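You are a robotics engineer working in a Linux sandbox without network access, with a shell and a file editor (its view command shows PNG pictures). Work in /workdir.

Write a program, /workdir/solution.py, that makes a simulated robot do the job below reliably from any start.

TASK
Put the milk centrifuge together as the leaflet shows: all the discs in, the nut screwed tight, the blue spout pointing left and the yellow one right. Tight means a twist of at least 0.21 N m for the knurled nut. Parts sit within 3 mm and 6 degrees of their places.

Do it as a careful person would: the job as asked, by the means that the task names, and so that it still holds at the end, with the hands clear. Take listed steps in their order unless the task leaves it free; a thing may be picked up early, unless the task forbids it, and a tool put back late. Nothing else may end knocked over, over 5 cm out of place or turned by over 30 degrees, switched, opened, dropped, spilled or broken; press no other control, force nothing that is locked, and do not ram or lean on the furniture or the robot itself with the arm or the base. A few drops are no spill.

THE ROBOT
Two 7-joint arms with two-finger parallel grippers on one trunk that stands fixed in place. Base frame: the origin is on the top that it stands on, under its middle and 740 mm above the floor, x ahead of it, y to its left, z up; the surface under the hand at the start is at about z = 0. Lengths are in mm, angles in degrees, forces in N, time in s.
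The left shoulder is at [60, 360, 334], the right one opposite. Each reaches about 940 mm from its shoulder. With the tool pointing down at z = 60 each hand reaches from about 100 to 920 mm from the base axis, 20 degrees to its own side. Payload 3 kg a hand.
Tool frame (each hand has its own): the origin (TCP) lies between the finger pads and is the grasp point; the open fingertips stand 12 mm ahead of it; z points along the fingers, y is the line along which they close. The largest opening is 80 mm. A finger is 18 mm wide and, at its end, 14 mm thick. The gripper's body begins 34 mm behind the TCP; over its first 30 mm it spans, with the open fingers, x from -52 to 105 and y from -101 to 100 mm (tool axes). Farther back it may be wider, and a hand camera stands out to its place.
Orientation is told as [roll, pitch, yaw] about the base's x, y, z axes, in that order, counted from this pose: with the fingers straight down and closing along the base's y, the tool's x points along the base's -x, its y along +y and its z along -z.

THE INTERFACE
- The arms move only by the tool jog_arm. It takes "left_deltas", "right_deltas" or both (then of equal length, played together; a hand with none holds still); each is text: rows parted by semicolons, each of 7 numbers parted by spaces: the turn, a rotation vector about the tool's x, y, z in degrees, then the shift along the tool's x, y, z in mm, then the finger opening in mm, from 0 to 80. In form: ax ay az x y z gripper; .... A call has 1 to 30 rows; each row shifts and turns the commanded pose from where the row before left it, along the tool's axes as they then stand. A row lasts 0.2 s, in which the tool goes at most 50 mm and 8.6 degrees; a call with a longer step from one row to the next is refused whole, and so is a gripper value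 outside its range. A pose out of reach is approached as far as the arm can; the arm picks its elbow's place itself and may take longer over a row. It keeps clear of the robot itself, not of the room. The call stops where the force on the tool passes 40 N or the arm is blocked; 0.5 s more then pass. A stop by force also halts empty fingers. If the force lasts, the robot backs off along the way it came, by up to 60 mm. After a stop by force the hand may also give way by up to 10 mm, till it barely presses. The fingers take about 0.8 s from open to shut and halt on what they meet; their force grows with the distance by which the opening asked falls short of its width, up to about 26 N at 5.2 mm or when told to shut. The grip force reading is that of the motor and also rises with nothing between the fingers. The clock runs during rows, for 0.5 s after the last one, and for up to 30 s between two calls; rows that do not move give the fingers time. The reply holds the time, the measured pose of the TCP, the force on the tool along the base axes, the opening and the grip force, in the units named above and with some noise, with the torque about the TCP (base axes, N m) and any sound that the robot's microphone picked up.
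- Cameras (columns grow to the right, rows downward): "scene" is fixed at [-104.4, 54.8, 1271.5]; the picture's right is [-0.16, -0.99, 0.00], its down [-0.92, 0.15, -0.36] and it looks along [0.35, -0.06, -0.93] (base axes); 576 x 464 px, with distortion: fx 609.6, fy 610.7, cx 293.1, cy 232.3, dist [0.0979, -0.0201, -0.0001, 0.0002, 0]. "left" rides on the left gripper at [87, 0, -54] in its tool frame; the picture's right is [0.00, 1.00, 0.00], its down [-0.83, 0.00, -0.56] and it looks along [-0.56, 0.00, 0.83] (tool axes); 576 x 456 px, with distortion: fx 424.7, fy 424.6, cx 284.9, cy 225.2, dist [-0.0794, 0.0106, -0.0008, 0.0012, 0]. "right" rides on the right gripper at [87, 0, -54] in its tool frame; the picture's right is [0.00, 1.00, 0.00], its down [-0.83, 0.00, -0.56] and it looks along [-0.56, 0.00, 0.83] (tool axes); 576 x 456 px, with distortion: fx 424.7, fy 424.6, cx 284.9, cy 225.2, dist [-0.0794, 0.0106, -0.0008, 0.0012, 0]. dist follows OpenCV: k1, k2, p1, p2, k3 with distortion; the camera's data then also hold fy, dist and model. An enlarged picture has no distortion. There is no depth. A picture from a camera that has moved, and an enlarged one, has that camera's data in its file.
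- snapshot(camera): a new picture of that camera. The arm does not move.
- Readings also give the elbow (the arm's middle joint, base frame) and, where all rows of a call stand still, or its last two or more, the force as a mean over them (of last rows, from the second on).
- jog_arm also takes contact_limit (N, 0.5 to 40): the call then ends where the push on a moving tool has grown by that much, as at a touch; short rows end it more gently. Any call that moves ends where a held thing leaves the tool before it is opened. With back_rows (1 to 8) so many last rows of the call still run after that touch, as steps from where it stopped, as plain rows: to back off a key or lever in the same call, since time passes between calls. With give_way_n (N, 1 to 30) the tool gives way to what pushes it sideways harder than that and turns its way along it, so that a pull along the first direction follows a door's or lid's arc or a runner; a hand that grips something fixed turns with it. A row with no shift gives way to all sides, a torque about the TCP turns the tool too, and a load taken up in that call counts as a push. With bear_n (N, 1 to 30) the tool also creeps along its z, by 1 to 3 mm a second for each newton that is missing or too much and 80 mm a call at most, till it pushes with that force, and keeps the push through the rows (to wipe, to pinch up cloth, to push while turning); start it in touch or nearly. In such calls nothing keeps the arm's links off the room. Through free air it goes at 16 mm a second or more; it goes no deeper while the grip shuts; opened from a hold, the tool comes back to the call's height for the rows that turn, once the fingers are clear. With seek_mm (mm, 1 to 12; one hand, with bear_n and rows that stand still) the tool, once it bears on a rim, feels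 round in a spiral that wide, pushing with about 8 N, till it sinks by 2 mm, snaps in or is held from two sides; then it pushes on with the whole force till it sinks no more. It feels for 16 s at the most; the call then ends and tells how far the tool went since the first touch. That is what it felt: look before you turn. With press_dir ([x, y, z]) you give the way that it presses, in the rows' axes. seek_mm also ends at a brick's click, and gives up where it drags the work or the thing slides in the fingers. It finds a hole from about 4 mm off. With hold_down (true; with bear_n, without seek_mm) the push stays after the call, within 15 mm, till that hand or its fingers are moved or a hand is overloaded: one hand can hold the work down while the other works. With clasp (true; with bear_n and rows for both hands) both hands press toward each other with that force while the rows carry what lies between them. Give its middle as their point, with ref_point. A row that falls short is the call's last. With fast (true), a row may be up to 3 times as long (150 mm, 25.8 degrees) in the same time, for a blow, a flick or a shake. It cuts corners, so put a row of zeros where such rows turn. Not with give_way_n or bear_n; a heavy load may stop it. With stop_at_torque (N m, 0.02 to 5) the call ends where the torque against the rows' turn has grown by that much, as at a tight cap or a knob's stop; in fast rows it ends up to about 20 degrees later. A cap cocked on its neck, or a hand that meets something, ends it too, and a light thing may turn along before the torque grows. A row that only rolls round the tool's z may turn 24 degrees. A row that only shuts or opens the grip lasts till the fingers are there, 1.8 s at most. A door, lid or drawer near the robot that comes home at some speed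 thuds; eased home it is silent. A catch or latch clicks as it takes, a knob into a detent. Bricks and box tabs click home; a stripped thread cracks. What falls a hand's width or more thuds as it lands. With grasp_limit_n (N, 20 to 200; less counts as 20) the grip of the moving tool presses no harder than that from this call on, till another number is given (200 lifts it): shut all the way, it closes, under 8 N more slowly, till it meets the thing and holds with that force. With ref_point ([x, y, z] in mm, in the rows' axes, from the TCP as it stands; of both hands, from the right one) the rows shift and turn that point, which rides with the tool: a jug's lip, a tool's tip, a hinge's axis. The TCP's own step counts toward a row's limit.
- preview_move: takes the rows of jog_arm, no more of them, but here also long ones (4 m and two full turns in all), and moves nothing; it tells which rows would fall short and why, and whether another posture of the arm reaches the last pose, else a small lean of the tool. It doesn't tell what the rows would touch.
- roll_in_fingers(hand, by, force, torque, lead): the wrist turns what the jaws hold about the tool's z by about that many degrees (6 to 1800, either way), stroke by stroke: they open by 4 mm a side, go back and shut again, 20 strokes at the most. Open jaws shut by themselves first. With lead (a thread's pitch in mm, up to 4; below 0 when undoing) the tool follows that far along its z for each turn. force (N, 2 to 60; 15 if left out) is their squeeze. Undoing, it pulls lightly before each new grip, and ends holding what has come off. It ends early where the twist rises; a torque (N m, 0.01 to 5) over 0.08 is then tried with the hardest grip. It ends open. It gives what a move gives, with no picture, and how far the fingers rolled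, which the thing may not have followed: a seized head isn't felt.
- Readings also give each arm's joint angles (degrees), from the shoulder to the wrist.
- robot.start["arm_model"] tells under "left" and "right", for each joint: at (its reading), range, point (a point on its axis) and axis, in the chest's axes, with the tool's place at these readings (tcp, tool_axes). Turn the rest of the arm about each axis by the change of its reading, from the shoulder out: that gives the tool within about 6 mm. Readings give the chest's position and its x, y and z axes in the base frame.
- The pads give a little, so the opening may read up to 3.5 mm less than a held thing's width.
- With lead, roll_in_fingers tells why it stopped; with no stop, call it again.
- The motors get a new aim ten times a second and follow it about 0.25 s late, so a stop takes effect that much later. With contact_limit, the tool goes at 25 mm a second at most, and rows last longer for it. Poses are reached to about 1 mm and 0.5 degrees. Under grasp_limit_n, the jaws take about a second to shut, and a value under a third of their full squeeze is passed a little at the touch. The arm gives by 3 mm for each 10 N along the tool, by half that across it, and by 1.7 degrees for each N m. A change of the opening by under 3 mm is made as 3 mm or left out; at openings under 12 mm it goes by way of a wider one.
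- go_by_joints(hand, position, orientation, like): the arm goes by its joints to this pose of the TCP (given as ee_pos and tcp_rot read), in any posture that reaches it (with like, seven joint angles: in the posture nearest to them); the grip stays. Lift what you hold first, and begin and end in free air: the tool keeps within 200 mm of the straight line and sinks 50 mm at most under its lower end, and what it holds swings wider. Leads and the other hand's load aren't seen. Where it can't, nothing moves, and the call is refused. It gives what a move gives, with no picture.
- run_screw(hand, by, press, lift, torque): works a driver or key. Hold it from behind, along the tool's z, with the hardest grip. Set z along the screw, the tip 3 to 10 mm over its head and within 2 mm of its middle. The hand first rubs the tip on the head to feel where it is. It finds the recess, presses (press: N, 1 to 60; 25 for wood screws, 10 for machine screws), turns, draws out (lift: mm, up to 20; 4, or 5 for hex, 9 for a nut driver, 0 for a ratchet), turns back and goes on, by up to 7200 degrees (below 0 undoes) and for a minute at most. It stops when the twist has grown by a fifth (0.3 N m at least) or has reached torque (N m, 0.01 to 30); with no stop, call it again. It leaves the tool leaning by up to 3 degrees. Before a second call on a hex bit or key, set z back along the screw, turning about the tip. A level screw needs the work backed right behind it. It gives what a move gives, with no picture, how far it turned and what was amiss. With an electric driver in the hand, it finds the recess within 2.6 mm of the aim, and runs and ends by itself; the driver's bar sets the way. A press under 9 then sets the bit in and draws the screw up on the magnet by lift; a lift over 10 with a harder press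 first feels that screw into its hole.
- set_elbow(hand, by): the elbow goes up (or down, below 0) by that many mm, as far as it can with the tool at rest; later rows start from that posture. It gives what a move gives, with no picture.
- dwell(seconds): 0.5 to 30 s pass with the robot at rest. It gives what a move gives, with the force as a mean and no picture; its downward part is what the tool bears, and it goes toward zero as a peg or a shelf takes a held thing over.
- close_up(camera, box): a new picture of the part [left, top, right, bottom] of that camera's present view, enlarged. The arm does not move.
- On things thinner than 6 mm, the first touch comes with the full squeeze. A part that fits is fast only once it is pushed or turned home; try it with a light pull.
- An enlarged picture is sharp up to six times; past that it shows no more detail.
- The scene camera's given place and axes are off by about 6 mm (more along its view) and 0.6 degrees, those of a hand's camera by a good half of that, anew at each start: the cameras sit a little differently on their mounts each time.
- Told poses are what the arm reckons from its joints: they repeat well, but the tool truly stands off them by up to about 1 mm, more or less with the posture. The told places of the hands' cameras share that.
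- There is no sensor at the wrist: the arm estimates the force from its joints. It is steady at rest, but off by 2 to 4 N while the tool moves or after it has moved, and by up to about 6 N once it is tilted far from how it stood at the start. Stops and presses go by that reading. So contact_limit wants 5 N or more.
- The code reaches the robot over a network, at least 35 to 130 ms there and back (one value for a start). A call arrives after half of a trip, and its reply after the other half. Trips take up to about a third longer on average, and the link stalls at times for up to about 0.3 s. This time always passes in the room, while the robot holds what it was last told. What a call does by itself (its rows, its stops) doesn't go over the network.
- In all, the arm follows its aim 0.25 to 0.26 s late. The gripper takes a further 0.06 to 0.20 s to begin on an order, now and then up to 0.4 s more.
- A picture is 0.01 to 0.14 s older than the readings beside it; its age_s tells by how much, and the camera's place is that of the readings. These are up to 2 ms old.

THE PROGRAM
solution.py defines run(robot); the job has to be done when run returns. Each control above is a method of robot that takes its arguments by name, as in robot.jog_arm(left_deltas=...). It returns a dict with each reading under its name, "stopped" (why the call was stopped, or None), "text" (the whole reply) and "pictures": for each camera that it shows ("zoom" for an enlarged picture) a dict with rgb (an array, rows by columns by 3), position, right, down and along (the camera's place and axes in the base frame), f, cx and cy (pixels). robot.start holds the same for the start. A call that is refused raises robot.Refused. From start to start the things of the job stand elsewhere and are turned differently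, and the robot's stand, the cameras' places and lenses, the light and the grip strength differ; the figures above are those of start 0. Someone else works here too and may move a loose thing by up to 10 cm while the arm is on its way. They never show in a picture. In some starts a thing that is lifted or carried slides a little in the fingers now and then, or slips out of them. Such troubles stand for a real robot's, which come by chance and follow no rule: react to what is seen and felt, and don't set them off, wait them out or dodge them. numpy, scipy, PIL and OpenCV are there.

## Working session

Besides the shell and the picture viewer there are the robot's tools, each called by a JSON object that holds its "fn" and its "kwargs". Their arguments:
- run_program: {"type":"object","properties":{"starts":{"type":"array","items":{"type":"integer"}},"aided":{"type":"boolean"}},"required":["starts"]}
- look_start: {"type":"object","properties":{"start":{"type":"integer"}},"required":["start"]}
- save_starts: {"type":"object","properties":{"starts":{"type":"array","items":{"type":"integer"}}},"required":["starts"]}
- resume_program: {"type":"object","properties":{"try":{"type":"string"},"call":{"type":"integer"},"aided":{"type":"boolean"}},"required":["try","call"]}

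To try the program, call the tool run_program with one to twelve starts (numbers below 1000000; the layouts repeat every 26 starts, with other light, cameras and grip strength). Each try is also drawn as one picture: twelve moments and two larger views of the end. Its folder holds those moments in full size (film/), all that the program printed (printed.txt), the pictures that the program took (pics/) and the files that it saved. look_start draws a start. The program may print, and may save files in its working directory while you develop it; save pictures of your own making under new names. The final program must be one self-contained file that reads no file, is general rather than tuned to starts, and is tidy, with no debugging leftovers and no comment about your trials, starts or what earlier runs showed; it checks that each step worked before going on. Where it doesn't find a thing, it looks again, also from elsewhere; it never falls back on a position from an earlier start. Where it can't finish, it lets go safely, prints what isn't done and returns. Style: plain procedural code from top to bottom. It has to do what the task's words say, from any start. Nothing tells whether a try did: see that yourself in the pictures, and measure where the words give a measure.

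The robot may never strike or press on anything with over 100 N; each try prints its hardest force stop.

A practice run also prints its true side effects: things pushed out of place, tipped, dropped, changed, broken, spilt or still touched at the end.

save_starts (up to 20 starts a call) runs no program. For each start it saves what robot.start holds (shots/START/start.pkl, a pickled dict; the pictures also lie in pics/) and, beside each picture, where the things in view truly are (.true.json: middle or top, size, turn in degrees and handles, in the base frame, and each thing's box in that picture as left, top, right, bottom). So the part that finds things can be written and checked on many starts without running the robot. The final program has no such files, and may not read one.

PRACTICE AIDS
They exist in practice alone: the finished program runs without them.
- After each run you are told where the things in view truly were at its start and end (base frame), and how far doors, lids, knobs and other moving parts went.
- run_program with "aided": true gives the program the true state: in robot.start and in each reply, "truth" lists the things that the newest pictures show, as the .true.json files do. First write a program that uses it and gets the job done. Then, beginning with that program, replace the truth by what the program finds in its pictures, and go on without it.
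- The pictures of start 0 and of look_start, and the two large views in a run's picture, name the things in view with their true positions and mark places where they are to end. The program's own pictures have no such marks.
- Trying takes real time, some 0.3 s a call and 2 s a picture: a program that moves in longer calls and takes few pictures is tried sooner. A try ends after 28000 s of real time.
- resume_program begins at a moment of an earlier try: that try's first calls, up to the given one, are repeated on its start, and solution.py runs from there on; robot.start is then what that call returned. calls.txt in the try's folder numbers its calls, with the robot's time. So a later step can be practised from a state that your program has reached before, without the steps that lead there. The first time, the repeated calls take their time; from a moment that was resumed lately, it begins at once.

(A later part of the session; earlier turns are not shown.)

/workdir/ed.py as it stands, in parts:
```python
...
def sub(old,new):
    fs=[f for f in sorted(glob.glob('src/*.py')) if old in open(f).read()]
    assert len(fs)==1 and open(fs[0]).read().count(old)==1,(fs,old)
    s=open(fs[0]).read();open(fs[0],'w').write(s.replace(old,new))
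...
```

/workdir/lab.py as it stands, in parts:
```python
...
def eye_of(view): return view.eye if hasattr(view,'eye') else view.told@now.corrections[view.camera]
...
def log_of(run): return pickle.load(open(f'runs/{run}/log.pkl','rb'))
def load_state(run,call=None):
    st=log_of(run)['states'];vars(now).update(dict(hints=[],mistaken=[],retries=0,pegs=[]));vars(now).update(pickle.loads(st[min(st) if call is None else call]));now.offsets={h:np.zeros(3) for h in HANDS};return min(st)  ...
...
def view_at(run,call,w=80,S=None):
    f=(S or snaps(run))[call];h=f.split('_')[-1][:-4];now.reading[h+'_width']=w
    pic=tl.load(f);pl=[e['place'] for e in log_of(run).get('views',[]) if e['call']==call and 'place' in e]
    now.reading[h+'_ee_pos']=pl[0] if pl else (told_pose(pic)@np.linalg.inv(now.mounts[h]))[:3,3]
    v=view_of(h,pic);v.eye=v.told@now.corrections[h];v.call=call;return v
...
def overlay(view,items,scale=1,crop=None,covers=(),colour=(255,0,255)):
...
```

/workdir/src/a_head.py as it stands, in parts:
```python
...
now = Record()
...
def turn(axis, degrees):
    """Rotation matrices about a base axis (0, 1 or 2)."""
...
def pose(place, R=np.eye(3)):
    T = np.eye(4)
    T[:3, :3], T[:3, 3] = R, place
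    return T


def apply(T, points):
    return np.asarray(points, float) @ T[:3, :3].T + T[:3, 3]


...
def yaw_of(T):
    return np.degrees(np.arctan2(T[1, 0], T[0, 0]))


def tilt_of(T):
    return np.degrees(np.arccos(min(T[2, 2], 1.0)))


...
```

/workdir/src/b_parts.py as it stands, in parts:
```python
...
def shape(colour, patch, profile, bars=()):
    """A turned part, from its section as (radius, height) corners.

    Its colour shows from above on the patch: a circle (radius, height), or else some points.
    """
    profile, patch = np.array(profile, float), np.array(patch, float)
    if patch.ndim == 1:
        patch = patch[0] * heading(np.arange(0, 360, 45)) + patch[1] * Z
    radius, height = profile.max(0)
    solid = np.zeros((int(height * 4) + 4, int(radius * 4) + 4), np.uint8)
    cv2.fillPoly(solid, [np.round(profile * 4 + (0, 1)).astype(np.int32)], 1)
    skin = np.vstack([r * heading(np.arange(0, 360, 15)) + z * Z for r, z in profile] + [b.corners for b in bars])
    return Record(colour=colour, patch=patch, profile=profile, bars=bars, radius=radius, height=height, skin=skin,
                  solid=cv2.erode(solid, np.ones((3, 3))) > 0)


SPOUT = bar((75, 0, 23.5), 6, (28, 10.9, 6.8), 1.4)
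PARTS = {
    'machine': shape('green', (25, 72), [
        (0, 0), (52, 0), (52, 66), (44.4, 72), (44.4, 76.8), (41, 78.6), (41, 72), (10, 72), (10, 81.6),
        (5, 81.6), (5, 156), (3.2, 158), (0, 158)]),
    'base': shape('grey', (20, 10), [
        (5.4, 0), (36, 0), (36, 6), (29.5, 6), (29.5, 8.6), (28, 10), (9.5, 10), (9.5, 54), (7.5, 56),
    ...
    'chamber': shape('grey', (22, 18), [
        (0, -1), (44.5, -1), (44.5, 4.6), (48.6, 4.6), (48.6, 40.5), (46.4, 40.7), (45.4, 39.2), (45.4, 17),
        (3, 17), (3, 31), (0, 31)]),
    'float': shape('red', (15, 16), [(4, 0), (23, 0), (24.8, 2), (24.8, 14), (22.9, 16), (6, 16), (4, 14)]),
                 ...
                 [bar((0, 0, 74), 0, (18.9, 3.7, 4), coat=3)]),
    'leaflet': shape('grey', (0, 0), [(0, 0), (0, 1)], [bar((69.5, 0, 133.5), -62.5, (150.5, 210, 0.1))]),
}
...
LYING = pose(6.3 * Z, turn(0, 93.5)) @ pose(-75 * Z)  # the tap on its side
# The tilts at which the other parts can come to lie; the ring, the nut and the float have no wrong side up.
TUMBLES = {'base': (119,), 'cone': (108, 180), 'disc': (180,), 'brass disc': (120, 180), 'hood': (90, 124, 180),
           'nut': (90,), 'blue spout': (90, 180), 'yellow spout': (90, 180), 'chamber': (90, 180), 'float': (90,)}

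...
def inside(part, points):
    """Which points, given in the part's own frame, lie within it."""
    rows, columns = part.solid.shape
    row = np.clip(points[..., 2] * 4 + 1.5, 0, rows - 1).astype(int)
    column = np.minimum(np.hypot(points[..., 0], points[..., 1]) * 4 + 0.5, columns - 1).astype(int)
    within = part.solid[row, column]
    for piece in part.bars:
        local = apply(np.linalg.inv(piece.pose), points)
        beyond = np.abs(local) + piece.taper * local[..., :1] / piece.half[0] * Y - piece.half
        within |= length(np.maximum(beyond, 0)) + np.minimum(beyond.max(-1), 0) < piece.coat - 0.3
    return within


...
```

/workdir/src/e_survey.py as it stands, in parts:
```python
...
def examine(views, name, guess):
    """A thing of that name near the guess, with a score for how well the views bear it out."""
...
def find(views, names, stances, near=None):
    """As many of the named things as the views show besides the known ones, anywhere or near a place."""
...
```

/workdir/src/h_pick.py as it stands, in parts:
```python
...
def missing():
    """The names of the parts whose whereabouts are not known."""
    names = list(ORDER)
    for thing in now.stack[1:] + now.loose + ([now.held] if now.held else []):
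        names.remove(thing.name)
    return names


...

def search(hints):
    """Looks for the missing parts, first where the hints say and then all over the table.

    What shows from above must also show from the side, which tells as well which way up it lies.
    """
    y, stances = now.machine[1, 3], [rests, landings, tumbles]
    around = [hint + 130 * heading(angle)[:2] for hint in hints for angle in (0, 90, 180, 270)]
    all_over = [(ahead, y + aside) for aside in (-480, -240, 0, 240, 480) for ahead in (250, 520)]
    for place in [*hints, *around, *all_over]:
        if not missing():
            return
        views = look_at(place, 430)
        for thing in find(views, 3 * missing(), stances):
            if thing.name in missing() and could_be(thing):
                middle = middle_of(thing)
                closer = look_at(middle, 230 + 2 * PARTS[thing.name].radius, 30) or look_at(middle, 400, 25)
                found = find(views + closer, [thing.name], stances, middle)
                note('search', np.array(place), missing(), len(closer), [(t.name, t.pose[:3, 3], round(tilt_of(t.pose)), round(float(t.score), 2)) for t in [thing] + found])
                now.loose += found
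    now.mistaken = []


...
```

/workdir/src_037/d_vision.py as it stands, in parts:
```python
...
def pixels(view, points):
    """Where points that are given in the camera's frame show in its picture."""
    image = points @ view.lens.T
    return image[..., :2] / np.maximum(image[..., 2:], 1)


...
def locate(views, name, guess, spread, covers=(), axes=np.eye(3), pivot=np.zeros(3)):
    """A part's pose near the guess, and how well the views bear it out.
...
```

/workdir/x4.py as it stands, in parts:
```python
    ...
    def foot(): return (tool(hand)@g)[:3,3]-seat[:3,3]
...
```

```bash
cd /workdir; cat t58.py t56.py t57.py x6.py lab.py t45.py t27.py sm.sh ed.py; ls; ls tries 2>/dev/null | tail -20
```

```text
from lab import *
rows=[]
for run,names in (('041_start52',[('blue spout',180)]),('041_start56',[('yellow spout',180),('chamber',180),('float',180)]),('041_start53',[('nut',180)])):
    L=log_of(run);W={e['call']:e['width'] for e in L['views']};load_state(run)
    for name,tilt in names:
        e=[e for e in L['log'] if e.get('laid')==name and e['tilt']==tilt][0]
        cs=[c for c in W if e['calls'][0]<c<=e['calls'][1]];v=view_at(run,cs[1],W[cs[1]])
        up=[x for x in L['log'] if x.get('name')==name and 'camera' in x and x['call']<e['calls'][0] and not lying(x['pose'])][0]
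        u=view_at(run,up['call'],W[up['call']]);col=[]
        for view,T in ((u,up['pose']),(v,e['pose'])):
            p=pixels(view,apply(np.linalg.inv(eye_of(view))@T,PARTS[name].skin));lo,hi=p.min(0),p.max(0);c=(lo+hi)/2;h=(hi-lo).max()/2+8
            M=np.array([[200/h,0,200-200/h*c[0]],[0,200/h,200-200/h*c[1]]]);col.append(cv2.warpAffine(np.clip(view.rgb*1.2,0,255).astype(np.uint8),M,(400,400),flags=cv2.INTER_CUBIC))
        rows.append(np.vstack(col))
Image.fromarray(np.hstack(rows)).save('v/s.png')
from lab import *
ims=[]
for run,st,name,sets in (('037_start70',79,'base',[[83],[83,85],[89]]),('036_start33',375,'disc',[[382],[382,392],[388,394]])):
    L=log_of(run);W={e['call']:e['width'] for e in L['views']}
    load_state(run,max(k for k in L['states'] if k<=st));print(missing())
    for cs in sets:
        vs=[view_at(run,c,W[c]) for c in cs];t0=time.time()
        for stance in (rests,landings,tumbles):
            f=find(vs,[name],now.loose,[stance]);print(cs,stance.__name__,[(t.pose[:3,3],round(tilt_of(t.pose)),round(t.score,2)) for t in f],round(time.time()-t0,1))
        if f: ims.append(overlay(vs[-1],[(name,f[0].pose)],2,400));th=f[0]
    t0=time.time();ps=pick_plans(th,obstacles(),False);print(len(ps),[(p.hand,round(p.ease),p.span,p.grip[:3,3]) for p in ps[:4]],time.time()-t0)
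    p=ps[0];now.held=Record(name=name,hand=p.hand,grip=p.grip,span=p.span)
    for hold,span in second_grips(name,np.linalg.inv(p.grip),p.span)[:4]:
        t0=time.time();ms=sorted(meetings(hold),key=lambda m:-m[0]);print(hold[:3,2],len(ms),ms[:1],time.time()-t0)
    now.held=None
Image.fromarray(np.hstack(ims)).save('v/s.png')
from lab import *
for run in sys.argv[1:]:
    vs=survey_views(run);now.leaflet=find_leaflet(vs)
    for name in TUMBLES:
        out=[]
        for v in vs[:8]:
            f=find([v],[name],now.loose,[tumbles])
            out+=[(round(float(t.score),2),round(tilt_of(t.pose)),t.pose[:2,3].round().tolist()) for t in f]
        print(run,name,len(vs),out,flush=True)

JOBS={52:[('disc',180),('base',119),('hood',90),('nut',90),('blue spout',180),('chamber',90)],
      53:[('cone',108),('brass disc',180),('hood',180),('float',90),('yellow spout',90),('nut',180)],
      56:[('cone',180),('brass disc',120),('hood',124),('blue spout',90),('yellow spout',180),('chamber',180),('float',180)]}
def tumble(name,tilt):
    """lays a part down in that pose by a hand-over in reverse"""
    global second_grips, pick_plans
    thing=max([t for t in now.loose if t.name==name],key=lambda t:t.pose[2,3]-99*len(covering(t)))
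    pick(pick_plans(thing,obstacles([thing]),False))
    held=now.held;first=np.linalg.inv(held.grip);taken=hand_balls(first,held.span+10);opts=[]
    for roll in range(0,360,30) if tilt<180 else [0]:
        if 'spout' in name and tilt<180 and roll not in (0,180): continue
        R=turn(0,tilt)@turn(2,roll)
        if 'spout' in name and tilt<180: R=turn(1,20 if roll==0 else -20)@R
        T=laid(name,R)
        for pitch in (0,20,42):
            hs=list(tumbled_grips(Record(name=name,pose=T),pitch))
            if name in ('nut','float') and tilt==180: hs=[(pose(PARTS[name].height*Z,turn(0,180))@h,s) for h,s,_ in grips(Record(name=name,pose=np.eye(4)),pitch)]
            for hold,span in hs:
                gap=ball_gaps(*hand_balls(hold,min(span+HANDLING[name].spare,80)),*taken)
                if gap>1.5: opts.append((min(gap,25)-0.15*pitch,hold,span,T))
    opts.sort(key=lambda o:-o[0]);note('options',len(opts),[round(o[0]) for o in opts[:3]])
    if not opts: raise Setback('no reverse grip')
    keep=second_grips;second_grips=lambda *a:[o[1:3] for o in opts if o[3] is opts[0][3]][:2]
    spare=HANDLING[name].spare;HANDLING[name].spare=min(spare,80-opts[0][2])
    try: hand_over()
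    finally: second_grips=keep;HANDLING[name].spare=spare
    now.held.home=pose(now.held.home[:3,3])@opts[0][3]
    keep=pick_plans;pick_plans=lambda *a:[Record(ease=99)]
    try: put_aside()
    finally: pick_plans=keep
    return now.loose[-1]
def run(robot):
    begin(Counted(robot));persist(survey);checkpoint()
    print(os.getcwd())
    key=min(JOBS,key=lambda k:length(np.array(robot.start['left_ee_pos'])-PLACES[k]))
    for name,tilt in JOBS[key]:
        try:
            now.retries=0;note('=====',name,tilt);checkpoint()
            thing=tumble(name,tilt);forget(thing);checkpoint();c0=CALLS[0]
            search([middle_of(thing)+now.dice.normal(size=2)*35])
            f=[t for t in now.loose if t.name==name and length(middle_of(t)-middle_of(thing))<90]
            note('LAID',name,tilt,'calls',c0,CALLS[0],thing.pose[:3,3],thing.pose[:3,2]*100,'found',[(t.pose[:3,3],t.pose[:3,2]*100,round(float(t.score),2)) for t in f],[(t['name'],t['centre'],t['tilt']) for t in now.reading.get('truth',[]) if 'centre' in t and length(np.array(t['centre'][:2])-middle_of(thing))<60])
            LOG.append(dict(laid=name,tilt=tilt,calls=(c0,CALLS[0]),pose=thing.pose,found=[t.pose for t in f],call=c0,name=name))
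            if not f:
                if name not in missing(): now.loose.pop()
                now.loose.append(thing);f=[thing]
            for k in range(3):
                try:
                    t=[t for t in now.loose if t.name==name and lying(t.pose)]
                    note('RIGHTED',name,bool(t) and shift(t[0]));break
                except Setback as e: note('SETBACK',e);back_off();search(now.hints)
        except (Setback,now.robot.Refused) as e:
            note('SETBACK',name,e)
            try: back_off();search(now.hints)
            except Exception as e: note('SETBACK2',e)
        except Exception: note(traceback.format_exc())
    pickle.dump(dict(log=LOG, states=STATES, views=VIEWS), open('log.pkl', 'wb'))
"""offline access to logged runs, with all of the sources loaded"""
import pickle,time,sys,json,glob,os
from PIL import Image
import tl
for f in sorted(glob.glob('src/*.py')):
    if 'z_dev' not in f: exec(compile(open(f).read(),f,'exec'))
np.set_printoptions(precision=1,suppress=True,linewidth=190)
def note(*a): pass
def remember(*a): pass
def eye_of(view): return view.eye if hasattr(view,'eye') else view.told@now.corrections[view.camera]
RUNS={0:'010_start0',**{s:f'015_start{s}' for s in (1,2,3,4)},**{s:f'016_start{s}' for s in range(6,18)}}
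import functools
@functools.lru_cache(None)
def log_of(run): return pickle.load(open(f'runs/{run}/log.pkl','rb'))
def load_state(run,call=None):
    st=log_of(run)['states'];vars(now).update(dict(hints=[],mistaken=[],retries=0,pegs=[]));vars(now).update(pickle.loads(st[min(st) if call is None else call]));now.offsets={h:np.zeros(3) for h in HANDS};return min(st) if call is None else call
def snaps(run):
    cs=[int(l.split()[0]) for l in open(f'runs/{run}/calls.txt') if 'snapshot' in l]
    fs=sorted(glob.glob(f'runs/{run}/pics/*.png'),key=lambda f:int(f.split('/')[-1].split('_')[0]))[3:]
    return dict(zip(cs[::-1],fs[::-1]))
def view_at(run,call,w=80,S=None):
    f=(S or snaps(run))[call];h=f.split('_')[-1][:-4];now.reading[h+'_width']=w
    pic=tl.load(f);pl=[e['place'] for e in log_of(run).get('views',[]) if e['call']==call and 'place' in e]
    now.reading[h+'_ee_pos']=pl[0] if pl else (told_pose(pic)@np.linalg.inv(now.mounts[h]))[:3,3]
    v=view_of(h,pic);v.eye=v.told@now.corrections[h];v.call=call;return v
def survey_views(run):
    c=load_state(run);S=snaps(run);vs=[view_at(run,k,80,S) for k in sorted(S) if k<=c]
    return [v for v in vs if v.told[2,3]>500][1:]
def overlay(view,items,scale=1,crop=None,covers=(),colour=(255,0,255)):
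    im=np.clip(view.rgb,0,255).astype(np.uint8)
    im=cv2.resize(im,None,fx=scale,fy=scale,interpolation=cv2.INTER_CUBIC);ps=[]
    for name,T in items:
        Tc=np.linalg.inv(eye_of(view))@T
        p,n=seen_edges(view,PARTS[name],Tc,covers)
        if not len(p): continue
        for u in (pixels(view,apply(Tc,p))+0.5)*scale-0.5:
            ps.append(u);cv2.circle(im,(int(round(u[0])),int(round(u[1]))),0 if scale>=3 or scale<1 else 1,colour,-1)
    if crop and ps:
        c=(np.min(ps,0)+np.max(ps,0))/2;x0=int(np.clip(c[0]-crop/2,0,im.shape[1]-crop));y0=int(np.clip(c[1]-crop/2,0,im.shape[0]-crop));im=im[y0:y0+crop,x0:x0+crop]
    return np.ascontiguousarray(im)
from lab import *
for run in sys.argv[1:]:
    vs=survey_views(run);old=now.loose;now.loose=find(vs,ORDER,[],[rests])
    d=max(min(length((t.pose-o.pose)[:3,3]) for o in old if o.name==t.name) for t in now.loose)
    print(run,missing(),'max diff %.1f'%d,sorted((round(float(t.score),2),t.name) for t in now.loose)[:2],'nut',[round(float(t.score),2) for t in now.loose+old if t.name=='nut'],flush=True)
from lab import *
run=sys.argv[1];S=snaps(run);ims=[]
for c in map(int,sys.argv[2:]):
    im=np.array(Image.open(S[c]).convert('RGB'));cv2.putText(im,str(c),(5,20),0,0.7,(255,0,255),2);ims.append(im)
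while len(ims)%3 and len(ims)>2: ims.append(0*ims[0])
Image.fromarray(np.vstack([np.hstack(ims[k:k+3]) for k in range(0,len(ims),3)])).save('v/s.png')
#!/bin/bash
# short account of a run
grep -E "SETBACK|WRONG|SOUND|firm|aside|end gaps|make room|moved|search|tipped|touch|pulled|pressed|tower|calibrated|STOPPED|Traceback|Error" runs/$1/notes.txt | grep -v "torque grew" | cut -c1-${2:-150}
import glob
def sub(old,new):
    fs=[f for f in sorted(glob.glob('src/*.py')) if old in open(f).read()]
    assert len(fs)==1 and open(fs[0]).read().count(old)==1,(fs,old)
    s=open(fs[0]).read();open(fs[0],'w').write(s.replace(old,new))
def between(a,b,new):
    fs=[f for f in sorted(glob.glob('src/*.py')) if a in open(f).read() and 'z_dev' not in f]
    assert len(fs)==1,(fs,a)
    s=open(fs[0]).read();i=s.index(a);j=s.index(b,i) if b else len(s);open(fs[0],'w').write(s[:i]+new+s[j:])
__pycache__
ba0.py
ba1.py
build.py
cal0.pkl
e60.py
e61.py
e62.py
e63.py
e64.py
ed.py
exp.py
final.py
final_out.py
hard.pkl
kin.py
lab.py
look1.py
look2.py
mini.py
mont.py
notes.txt
nut.pkl
off.py
pics
prof.py
refine.py
runs
shots
show.py
sm.sh
solution.py
src
src_023
src_028
src_035
src_036b
src_037
start0
t1.py
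t10.py
t11.py
t12.py
t13.py
t14.py
t15.py
t16.py
t17.py
t18.py
t19.py
t2.py
t20.py
t21.py
t22.py
t23.py
t24.py
t25.py
t26.py
t27.py
t28.py
t29.py
t3.py
t30.py
t31.py
t32.py
t33.py
t34.py
t35.py
t36.py
t37.py
t38.py
t39.py
t4.py
t40.py
t41.py
t42.py
t43.py
t44.py
t45.py
t46.py
t47.py
t48.py
t49.py
t5.py
t50.py
t51.py
t52.py
t53.py
t54.py
t55.py
t56.py
t57.py
t58.py
t6.py
t7.py
t8.py
t9.py
t_survey.py
tl.py
v
x1.py
x2.py
x3.py
x4.py
x5.py
x6.py
x_oracle.py
```

```bash
cd /workdir; cat > t59.py <<'E'
from lab import *
run='041_start56';L=log_of(run);W={e['call']:e['width'] for e in L['views']};load_state(run)
e=[e for e in L['log'] if e.get('laid')=='chamber' and e['tilt']==180][0]
cs=[c for c in W if e['calls'][0]<c<=e['calls'][1]];print(cs,e['pose'])
PARTS['chamber']=shape('grey',(22,18),[(41.4,-1),(44.5,-1),(44.5,4.6),(48.6,4.6),(48.6,40.5),(46.4,40.7),(45.4,39.2),(45.4,17),(3,17),(3,31),(0,31),(0,14),(45.4,14),(45.4,8),(41.4,8)])
ims=[];raw=[]
for c in cs[:3]:
    v=view_at(run,c,W[c]);T,s=locate([v],'chamber',e['pose'],(2,2,1,1,1,0));print(c,T[:3,3],s)
    ims.append(overlay(v,[('chamber',T)],3,600));p=pixels(v,apply(np.linalg.inv(eye_of(v))@T,PARTS['chamber'].skin));lo,hi=p.min(0),p.max(0);cc=(lo+hi)/2;h=(hi-lo).max()/2+8
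    M=np.array([[300/h,0,300-300/h*cc[0]],[0,300/h,300-300/h*cc[1]]]);raw.append(cv2.warpAffine(np.clip(v.rgb*1.2,0,255).astype(np.uint8),M,(600,600),flags=cv2.INTER_CUBIC))
Image.fromarray(np.vstack([np.hstack(ims),np.hstack(raw)])).save('v/s.png')
E
python3 t59.py
```

```text
[521, 523, 525, 527, 529, 531, 534, 537] [[  -0.    -1.    -0.   440.2]
 [  -1.     0.     0.  -191.1]
 [   0.     0.    -1.    40.7]
 [   0.     0.     0.     1. ]]
521 [ 440.  -191.2   40.2] 0.5928219
523 [ 441.1 -191.2   39.5] 0.5457427
525 [ 439.6 -191.6   39.4] 0.5620777
```

View /workdir/v/s.png

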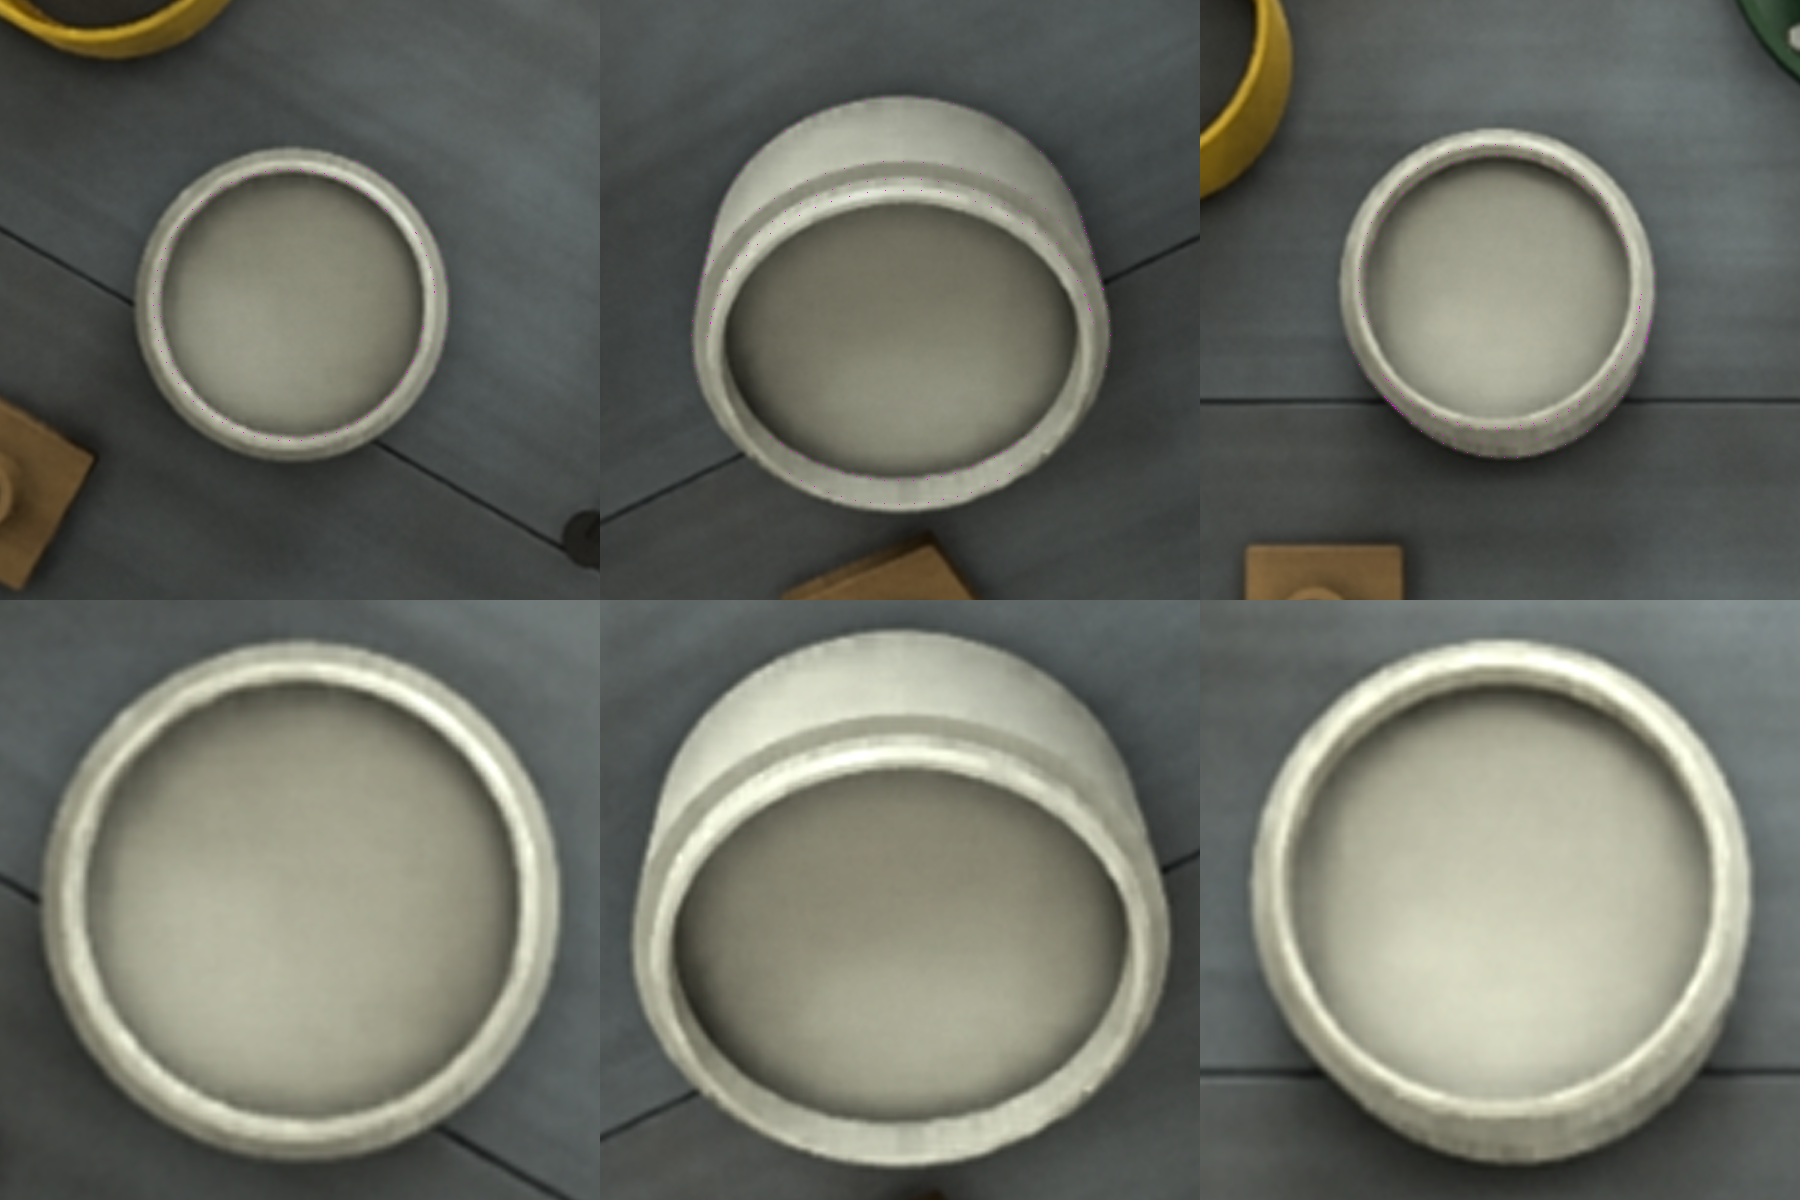

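```bash
cd /workdir; cp -r src src_041; python3 - <<'E'
from ed import *
sub("""        (0, -1), (44.5, -1), (44.5, 4.6), (48.6, 4.6), (48.6, 40.5), (46.4, 40.7), (45.4, 39.2), (45.4, 17),
        (3, 17), (3, 31), (0, 31)]),""","""        (41.4, -1), (44.5, -1), (44.5, 4.6), (48.6, 4.6), (48.6, 40.5), (46.4, 40.7), (45.4, 39.2), (45.4, 17),
        (3, 17), (3, 31), (0, 31), (0, 14), (45.4, 14), (45.4, 8), (41.4, 8)]),""")
sub("'hood': (90, 124, 180)","'hood': (90, 180)")
E
cat > t60.py <<'E'
from lab import *
for run,name,tilt in (('041_start56','chamber',180),('041_start52','blue spout',180),('041_start56','yellow spout',180),('041_start53','nut',180)):
    L=log_of(run);W={e['call']:e['width'] for e in L['views']}
    e=[e for e in L['log'] if e.get('laid')==name and e['tilt']==tilt][0];load_state(run,e['calls'][0])
    cs=[c for c in W if e['calls'][0]<c<=e['calls'][1]];print(name,cs,e['pose'][:3,3],missing())
    vs=[view_at(run,c,W[c]) for c in cs[:2]]
    for views in (vs[:1],vs):
        for st in (rests,landings,tumbles):
            f=find(views,[name],[st],e['pose'][:2,3]);print('  ',len(views),st.__name__,[(t.pose[:3,3],round(tilt_of(t.pose)),round(yaw_of(t.pose)),round(float(t.support),2),round(float(t.score),2)) for t in f])
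        print('   true',examine(views,name,e['pose']).score,yaw_of(e['pose']),locate(views,name,e['pose'],(2,2,1,1,1,3))[1])
E
python3 t60.py
```

```text
chamber [521, 523, 525, 527, 529, 531, 534, 537] [ 440.2 -191.1   40.7] ['chamber']
   1 rests [(array([ 438. , -190.5,    0. ]), 0, 0, 0.28, 0.28)]
   1 landings [(array([ 446.5, -195.9,   -5. ]), 14, 0, 0.45, 0.37)]
   1 tumbles [(array([ 439.7, -191. ,   35.7]), 177, 0, 0.59, 0.55)]
   true 0.55067647 -90.00000000000001 0.5924129
   2 rests []
   2 landings [(array([ 440. , -190. ,   -2.6]), 2, 0, 0.3, 0.22)]
   2 tumbles [(array([ 440.4, -191. ,   40.7]), 179, 0, 0.5, 0.46)]
   true 0.4586811 -90.00000000000001 0.49364215
blue spout [359, 361] [ 380.2 -640.3   50.7] ['blue spout']
   1 rests [(array([ 380. , -641.2,    0. ]), 0, 152, 0.44, 0.44)]
   1 landings [(array([ 379.6, -641.2,    0.8]), 0, 152, 0.44, 0.36)]
   1 tumbles [(array([ 378.2, -641. ,   49.3]), 178, 151, 0.5, 0.46)]
   true 0.45922214 150.0 0.49053332
   2 rests [(array([ 380.8, -640.8,    0. ]), 0, 152, 0.33, 0.33)]
   2 landings [(array([ 379.6, -641.1,    1.1]), 1, 152, 0.34, 0.26)]
   2 tumbles [(array([ 382.7, -640.2,   48.8]), 177, 153, 0.36, 0.32)]
   true 0.32045364 150.0 0.3398793
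yellow spout [433, 435] [ 359.7 -310.7   36.7] ['yellow spout']
   1 rests [(array([ 360.1, -309.6,    0. ]), 0, 121, 0.26, 0.24)]
   1 landings []
   1 tumbles [(array([ 358.8, -311.7,   30.7]), 179, 120, 0.63, 0.59)]
   true 0.5963706 119.99999999999999 0.56167597
   2 rests []
   2 landings []
   2 tumbles [(array([ 359.4, -311.8,   35.7]), 178, 120, 0.5, 0.46)]
   true 0.4579046 119.99999999999999 0.49469718
nut [464, 466] [620.2 461.1  14. ] ['nut']
   1 rests [(array([621.5, 460.4,   0. ]), 0, 0, 0.49, 0.49)]
   1 landings [(array([621.6, 461.8,   3.8]), 10, -1, 0.5, 0.42)]
   1 tumbles [(array([648.6, 461.2,  14.5]), 96, -89, 0.4, 0.3)]
   true 0.4209689 -2.78583138602277e-15 0.33142552
   2 rests [(array([621.2, 460.6,   0. ]), 0, 0, 0.39, 0.39)]
   2 landings []
   2 tumbles []
   true 0.33306718 -2.78583138602277e-15 0.32393247
```

```bash
cd /workdir; cat > t61.py <<'E'
from lab import *
run,name,tilt='041_start52','blue spout',180
L=log_of(run);W={e['call']:e['width'] for e in L['views']}
e=[e for e in L['log'] if e.get('laid')==name and e['tilt']==tilt][0];load_state(run,e['calls'][0])
cs=[c for c in W if e['calls'][0]<c<=e['calls'][1]]
vs=[view_at(run,c,W[c]) for c in cs[:2]];rows=[]
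for G in (e['pose'],pose([*e['pose'][:2,3],0],turn(2,152))):
    T,s=locate(vs,name,G,(2,2,0.5,0,0,3));print(s,[locate([v],name,T,(1,1,1,1,1,1))[1] for v in vs])
    rows.append(np.hstack([overlay(v,[(name,T)],2.9,700) for v in vs]))
Image.fromarray(np.vstack(rows)).save('v/s.png')
E
python3 t61.py
```

```text
0.34264705 [np.float32(0.48561168), np.float32(0.35994178)]
0.3298072 [np.float32(0.44004062), np.float32(0.35508993)]
```

View /workdir/v/s.png

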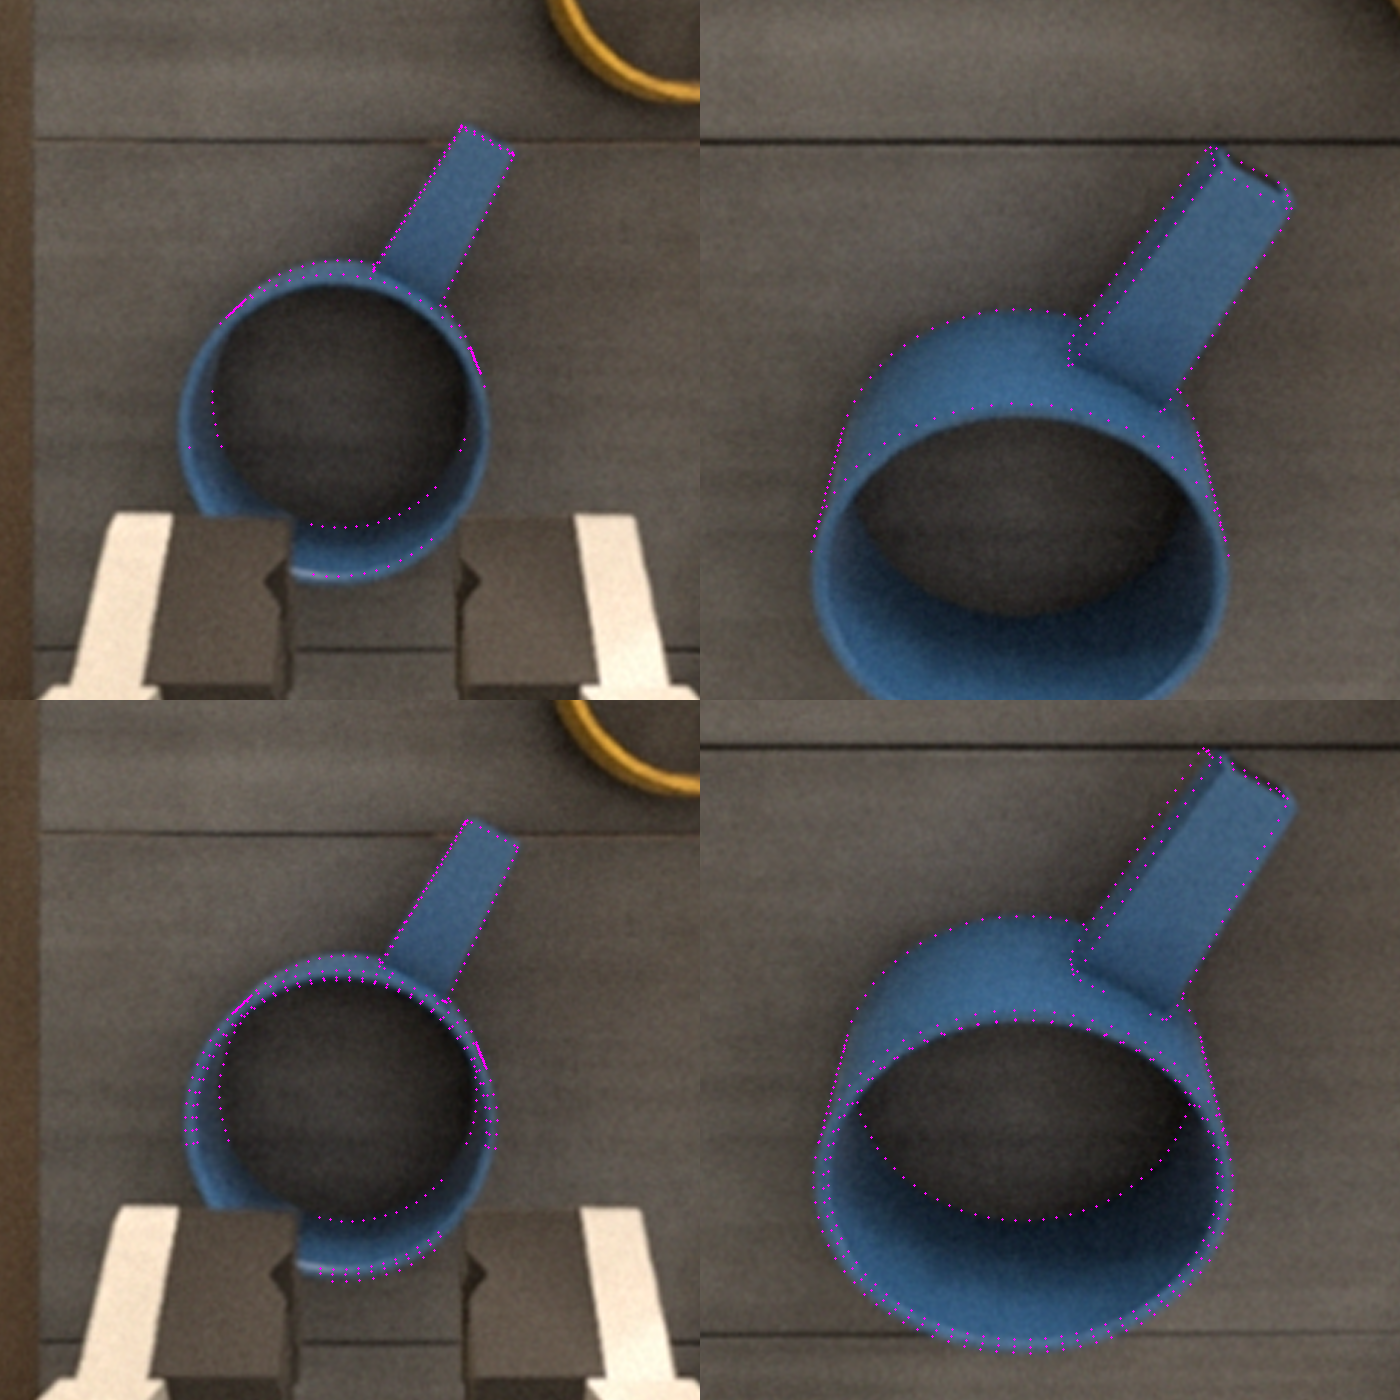

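```bash
cd /workdir; python3 - <<'E'
from ed import *
sub("solid = np.zeros((int(height * 4) + 4, int(radius * 4) + 4), np.uint8)","solid = np.zeros((int(height * 4) + 8, int(radius * 4) + 4), np.uint8)")
sub("np.round(profile * 4 + (0, 1))","np.round(profile * 4 + (0, 5))")
sub("points[..., 2] * 4 + 1.5,","points[..., 2] * 4 + 5.5,")
E
python3 t60.py; python3 t61.py
```

```text
chamber [521, 523, 525, 527, 529, 531, 534, 537] [ 440.2 -191.1   40.7] ['chamber']
   1 rests [(array([ 438. , -190.5,    0. ]), 0, 0, 0.28, 0.28)]
   1 landings [(array([ 446.5, -195.9,   -5. ]), 14, 0, 0.45, 0.37)]
   1 tumbles [(array([ 439.7, -190.9,   36.6]), 177, 0, 0.65, 0.61)]
   true 0.6061327 -90.00000000000001 0.6089291
   2 rests [(array([ 440.5, -190.8,    0. ]), 0, 0, 0.24, 0.24)]
   2 landings []
   2 tumbles [(array([ 440.3, -191. ,   40.2]), 179, 0, 0.5, 0.46)]
   true 0.46270677 -90.00000000000001 0.50166774
blue spout [359, 361] [ 380.2 -640.3   50.7] ['blue spout']
   1 rests [(array([ 380. , -641.2,    0. ]), 0, 152, 0.44, 0.44)]
   1 landings [(array([ 379.6, -641.2,    0.8]), 0, 152, 0.44, 0.36)]
   1 tumbles [(array([ 379.7, -641. ,   48.4]), 180, 152, 0.49, 0.45)]
   true 0.44753197 150.0 0.48065132
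   2 rests [(array([ 380.8, -640.8,    0. ]), 0, 152, 0.33, 0.33)]
   2 landings [(array([ 379.7, -641.1,    1.1]), 1, 152, 0.34, 0.26)]
   2 tumbles [(array([ 380. , -640.8,   49.7]), 180, 152, 0.39, 0.35)]
   true 0.34869382 150.0 0.38642332
yellow spout [433, 435] [ 359.7 -310.7   36.7] ['yellow spout']
   1 rests [(array([ 360.1, -309.6,    0. ]), 0, 121, 0.26, 0.24)]
   1 landings []
   1 tumbles [(array([ 358.9, -311.6,   32. ]), 180, 120, 0.54, 0.5)]
   true 0.5039746 119.99999999999999 0.49366856
   2 rests []
   2 landings []
   2 tumbles [(array([ 359. , -311.8,   35.4]), 179, 121, 0.49, 0.45)]
   true 0.44680896 119.99999999999999 0.48505798
nut [464, 466] [620.2 461.1  14. ] ['nut']
   1 rests [(array([621.5, 460.4,   0. ]), 0, 0, 0.49, 0.49)]
   1 landings [(array([621.6, 461.8,   3.8]), 10, -1, 0.5, 0.42)]
   1 tumbles [(array([648.6, 461.2,  14.5]), 96, -89, 0.4, 0.3)]
   true 0.4209689 -2.78583138602277e-15 0.33142552
   2 rests [(array([621.2, 460.6,   0. ]), 0, 0, 0.39, 0.39)]
   2 landings []
   2 tumbles []
   true 0.33306718 -2.78583138602277e-15 0.32393247
0.3737278 [np.float32(0.48192552), np.float32(0.40227312)]
0.3298072 [np.float32(0.44004062), np.float32(0.35508993)]
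```

```bash
cd /workdir; ls runs | tr '\n' ' '; cat > t62.py <<'E'
from lab import *
for run in sys.argv[1:]:
    L=log_of(run);W={e['call']:e['width'] for e in L['views']}
    for name in ('blue spout','yellow spout','chamber'):
        es=[x for x in L['log'] if x.get('name')==name and 'camera' in x and not x['held']]
        if not es: continue
        e=es[0];load_state(run,max(k for k in L['states'] if k<=e['call']));now.loose=[t for t in now.loose if t.name!=name]
        cs=[c for c in sorted(W) if c<=e['call']][-2:];vs=[view_at(run,c,W[c]) for c in cs]
        print(run,name,[[(round(tilt_of(t.pose)),round(float(t.score),2)) for t in find(vs,[name],[st],e['pose'][:2,3])] for st in (rests,tumbles)],flush=True)
E
for r in 037_start55 037_start90 036_start33 036_start64 036_start62; do python3 t62.py $r & done; wait
```

```text
002_start0 003_start0 004_start0 005_start0 006_start0 007_start0 008_start0 008_start5 008_start7 009_start0 010_start0 011_start0 012_start0 013_start0 014_start0 015_start1 015_start2 015_start3 015_start4 016_start10 016_start11 016_start12 016_start13 016_start14 016_start15 016_start16 016_start17 016_start6 016_start7 016_start8 016_start9 017_start2 018_start2 019_start2 020_start0 020_start4 021_start1 022_start10 022_start11 022_start12 023_start12 023_start9 024_start13 024_start3 024_start7 025_start0 025_start14 025_start15 025_start16 025_start17 025_start18 025_start19 025_start2 025_start4 025_start5 025_start6 025_start8 026_start0 027_start0 028_start0 029_start0 030_start0 031_start0 031_start15 031_start19 031_start6 032_start27 032_start35 032_start36 032_start37 033_start27 033_start35 033_start36 033_start37 034_start19 035_start28 035_start31 035_start38 035_start45 036_start29 036_start30 036_start32 036_start33 036_start34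 036_start39 036_start40 036_start42 036_start44 036_start62 036_start64 036_start71 037_start55 037_start70 037_start90 038_start70 040_start52 040_start53 040_start56 041_start52 041_start53 041_start56 036_start62 blue spout [[(0, 0.54)], [(180, 0.62)]]
037_start90 blue spout [[(0, 0.47)], [(179, 0.53)]]
036_start64 blue spout [[(0, 0.48)], [(180, 0.53)]]
037_start55 blue spout [[(0, 0.35)], [(180, 0.36)]]
037_start90 yellow spout [[(0, 0.32)], []]
036_start62 yellow spout [[(0, 0.36)], [(177, 0.33)]]
036_start64 yellow spout [[(0, 0.36)], [(179, 0.29)]]
036_start62 chamber [[(0, 0.35)], []]
037_start55 yellow spout [[(0, 0.39)], [(178, 0.27)]]
036_start64 chamber [[(0, 0.32)], []]
037_start90 chamber [[(0, 0.41)], [(178, 0.27)]]
037_start55 chamber [[(0, 0.39)], [(178, 0.25)]]
```

```bash
cd /workdir; cat > t63.py <<'E'
from lab import *
PARTS['tube']=shape('blue',(0,0),[(0,0),(0,1)],[SPOUT])
name='blue spout'
def both(vs,T):
    return [round(float(locate(vs,'tube',G,(0.5,0.5,0.5,0,0,2),[(PARTS[name],G)])[1]),2) for G in (T,T@pose(49.7*Z,turn(0,180)))]
for run in sys.argv[1:]:
    L=log_of(run);W={e['call']:e['width'] for e in L['views']}
    if run=='041_start52':
        e=[e for e in L['log'] if e.get('laid')==name and e['tilt']==180][0];load_state(run,e['calls'][0])
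        cs=[c for c in W if e['calls'][0]<c<=e['calls'][1]]
    else:
        es=[x for x in L['log'] if x.get('name')==name and 'camera' in x and not x['held']]
        if not es: continue
        e=es[0];load_state(run,max(k for k in L['states'] if k<=e['call']));now.loose=[t for t in now.loose if t.name!=name]
        cs=[c for c in sorted(W) if c<=e['call']][-2:]
    vs=[view_at(run,c,W[c]) for c in cs]
    t=find(vs,[name],[rests,tumbles],e['pose'][:2,3])[0]
    print(run,round(tilt_of(t.pose)),both(vs,t.pose),both(vs[1:],t.pose),flush=True)
E
python3 t63.py 041_start52 037_start55 037_start90 036_start33 036_start64 & python3 t63.py 036_start62 036_start29 036_start30 036_start32 &  python3 t63.py 036_start34 036_start39 036_start40 036_start42 036_start44; wait; nproc
```

```text
036_start34 179 [0.41, 0.5] [0.36, 0.55]
036_start62 180 [0.44, 0.33] [0.47, 0.64]
041_start52 180 [0.37, 0.32] [0.36, 0.27]
036_start39 0 [0.55, 0.58] [0.55, 0.0]
037_start55 180 [0.4, 0.51] [0.2, 0.39]
036_start29 180 [0.44, 0.49] [0.19, 0.52]
037_start90 179 [0.3, 0.33] [0.38, 0.61]
036_start40 0 [0.43, 0.44] [0.47, 0.44]
036_start30 180 [0.43, 0.45] [0.17, 0.5]
036_start42 179 [0.45, 0.61] [0.36, 0.59]
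036_start64 180 [0.38, 0.42] [0.37, 0.58]
036_start32 180 [0.39, 0.51] [0.33, 0.58]
036_start44 0 [0.62, 0.6] [0.0, 0.0]
2
```

```bash
cd /workdir; python3 - <<'E'
from ed import *
sub("""    'leaflet': shape(""","""    'tube': shape('blue', (0, 0), [(0, 0), (0, 1)], [SPOUT]),
    'leaflet': shape(""")
sub("""# The tilts at which the other parts can come to lie; the ring, the nut and the float have no wrong side up.
""","""# The tilts at which the other parts can come to lie and then look different.
""")
sub("'blue spout': (90, 180)","'blue spout': (90,)")
sub("""def search(hints):""","""def by_its_tube(views, T):
    \"\"\"The blue spout's pose: its ring is the same both ways round, but its tube slopes toward the foot.\"\"\"
    def support(T):
        return locate(views, 'tube', T, (0.5, 0.5, 0.5, 0, 0, 2), [(PARTS['blue spout'], T)])[1] + 0.02 * T[2, 2]

    return max(T, T @ pose(49.7 * Z, turn(0, 180)), key=support)


def search(hints):""")
sub("""                now.loose += found
""","""                if found and thing.name == 'blue spout':
                    found[0].pose = by_its_tube(closer, found[0].pose)
                now.loose += found
""")
E
sed -i 's/find(vs,ORDER,\[\],\[rests\])/find(vs,ORDER,[rests])/; s/old=now.loose;now.loose=/old=now.loose;now.loose=[];now.leaflet=find_leaflet(vs);now.loose=/' t45.py
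(python3 t45.py 037_start55 037_start90 036_start33 036_start64 036_start62 036_start29 > /tmp/a.txt 2>&1 &  python3 t45.py 036_start34 036_start39 036_start40 036_start42 036_start44 036_start71 > /tmp/b.txt 2>&1; wait); cat /tmp/a.txt /tmp/b.txt
```

```text
037_start55 [] max diff 0.3 [(0.34, 'blue spout'), (0.36, 'cone')] nut [0.47, 0.48]
037_start90 [] max diff 0.7 [(0.27, 'chamber'), (0.3, 'blue spout')] nut [0.36, 0.36]
036_start33 ['tap'] max diff 2.3 [(0.23, 'float'), (0.24, 'cone')] nut [0.24, 0.24]
036_start64 [] max diff 0.4 [(0.3, 'tap'), (0.31, 'blue spout')] nut [0.34, 0.34]
036_start62 [] max diff 1.5 [(0.34, 'base'), (0.37, 'cone')] nut [0.45, 0.45]
036_start29 [] max diff 0.1 [(0.34, 'hood'), (0.36, 'base')] nut [0.47, 0.47]
036_start34 [] max diff 0.2 [(0.38, 'base'), (0.38, 'float')] nut [0.44, 0.44]
036_start39 [] max diff 0.4 [(0.39, 'tank'), (0.4, 'float')] nut [0.47, 0.47]
036_start40 [] max diff 2.7 [(0.34, 'brass disc'), (0.34, 'cone')] nut [0.42, 0.42]
036_start42 [] max diff 0.3 [(0.32, 'float'), (0.33, 'tap')] nut [0.45, 0.45]
036_start44 [] max diff 2.2 [(0.31, 'float'), (0.33, 'tank')] nut [0.36, 0.36]
036_start71 [] max diff 0.2 [(0.31, 'base'), (0.35, 'cone')] nut [0.47, 0.47]
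```

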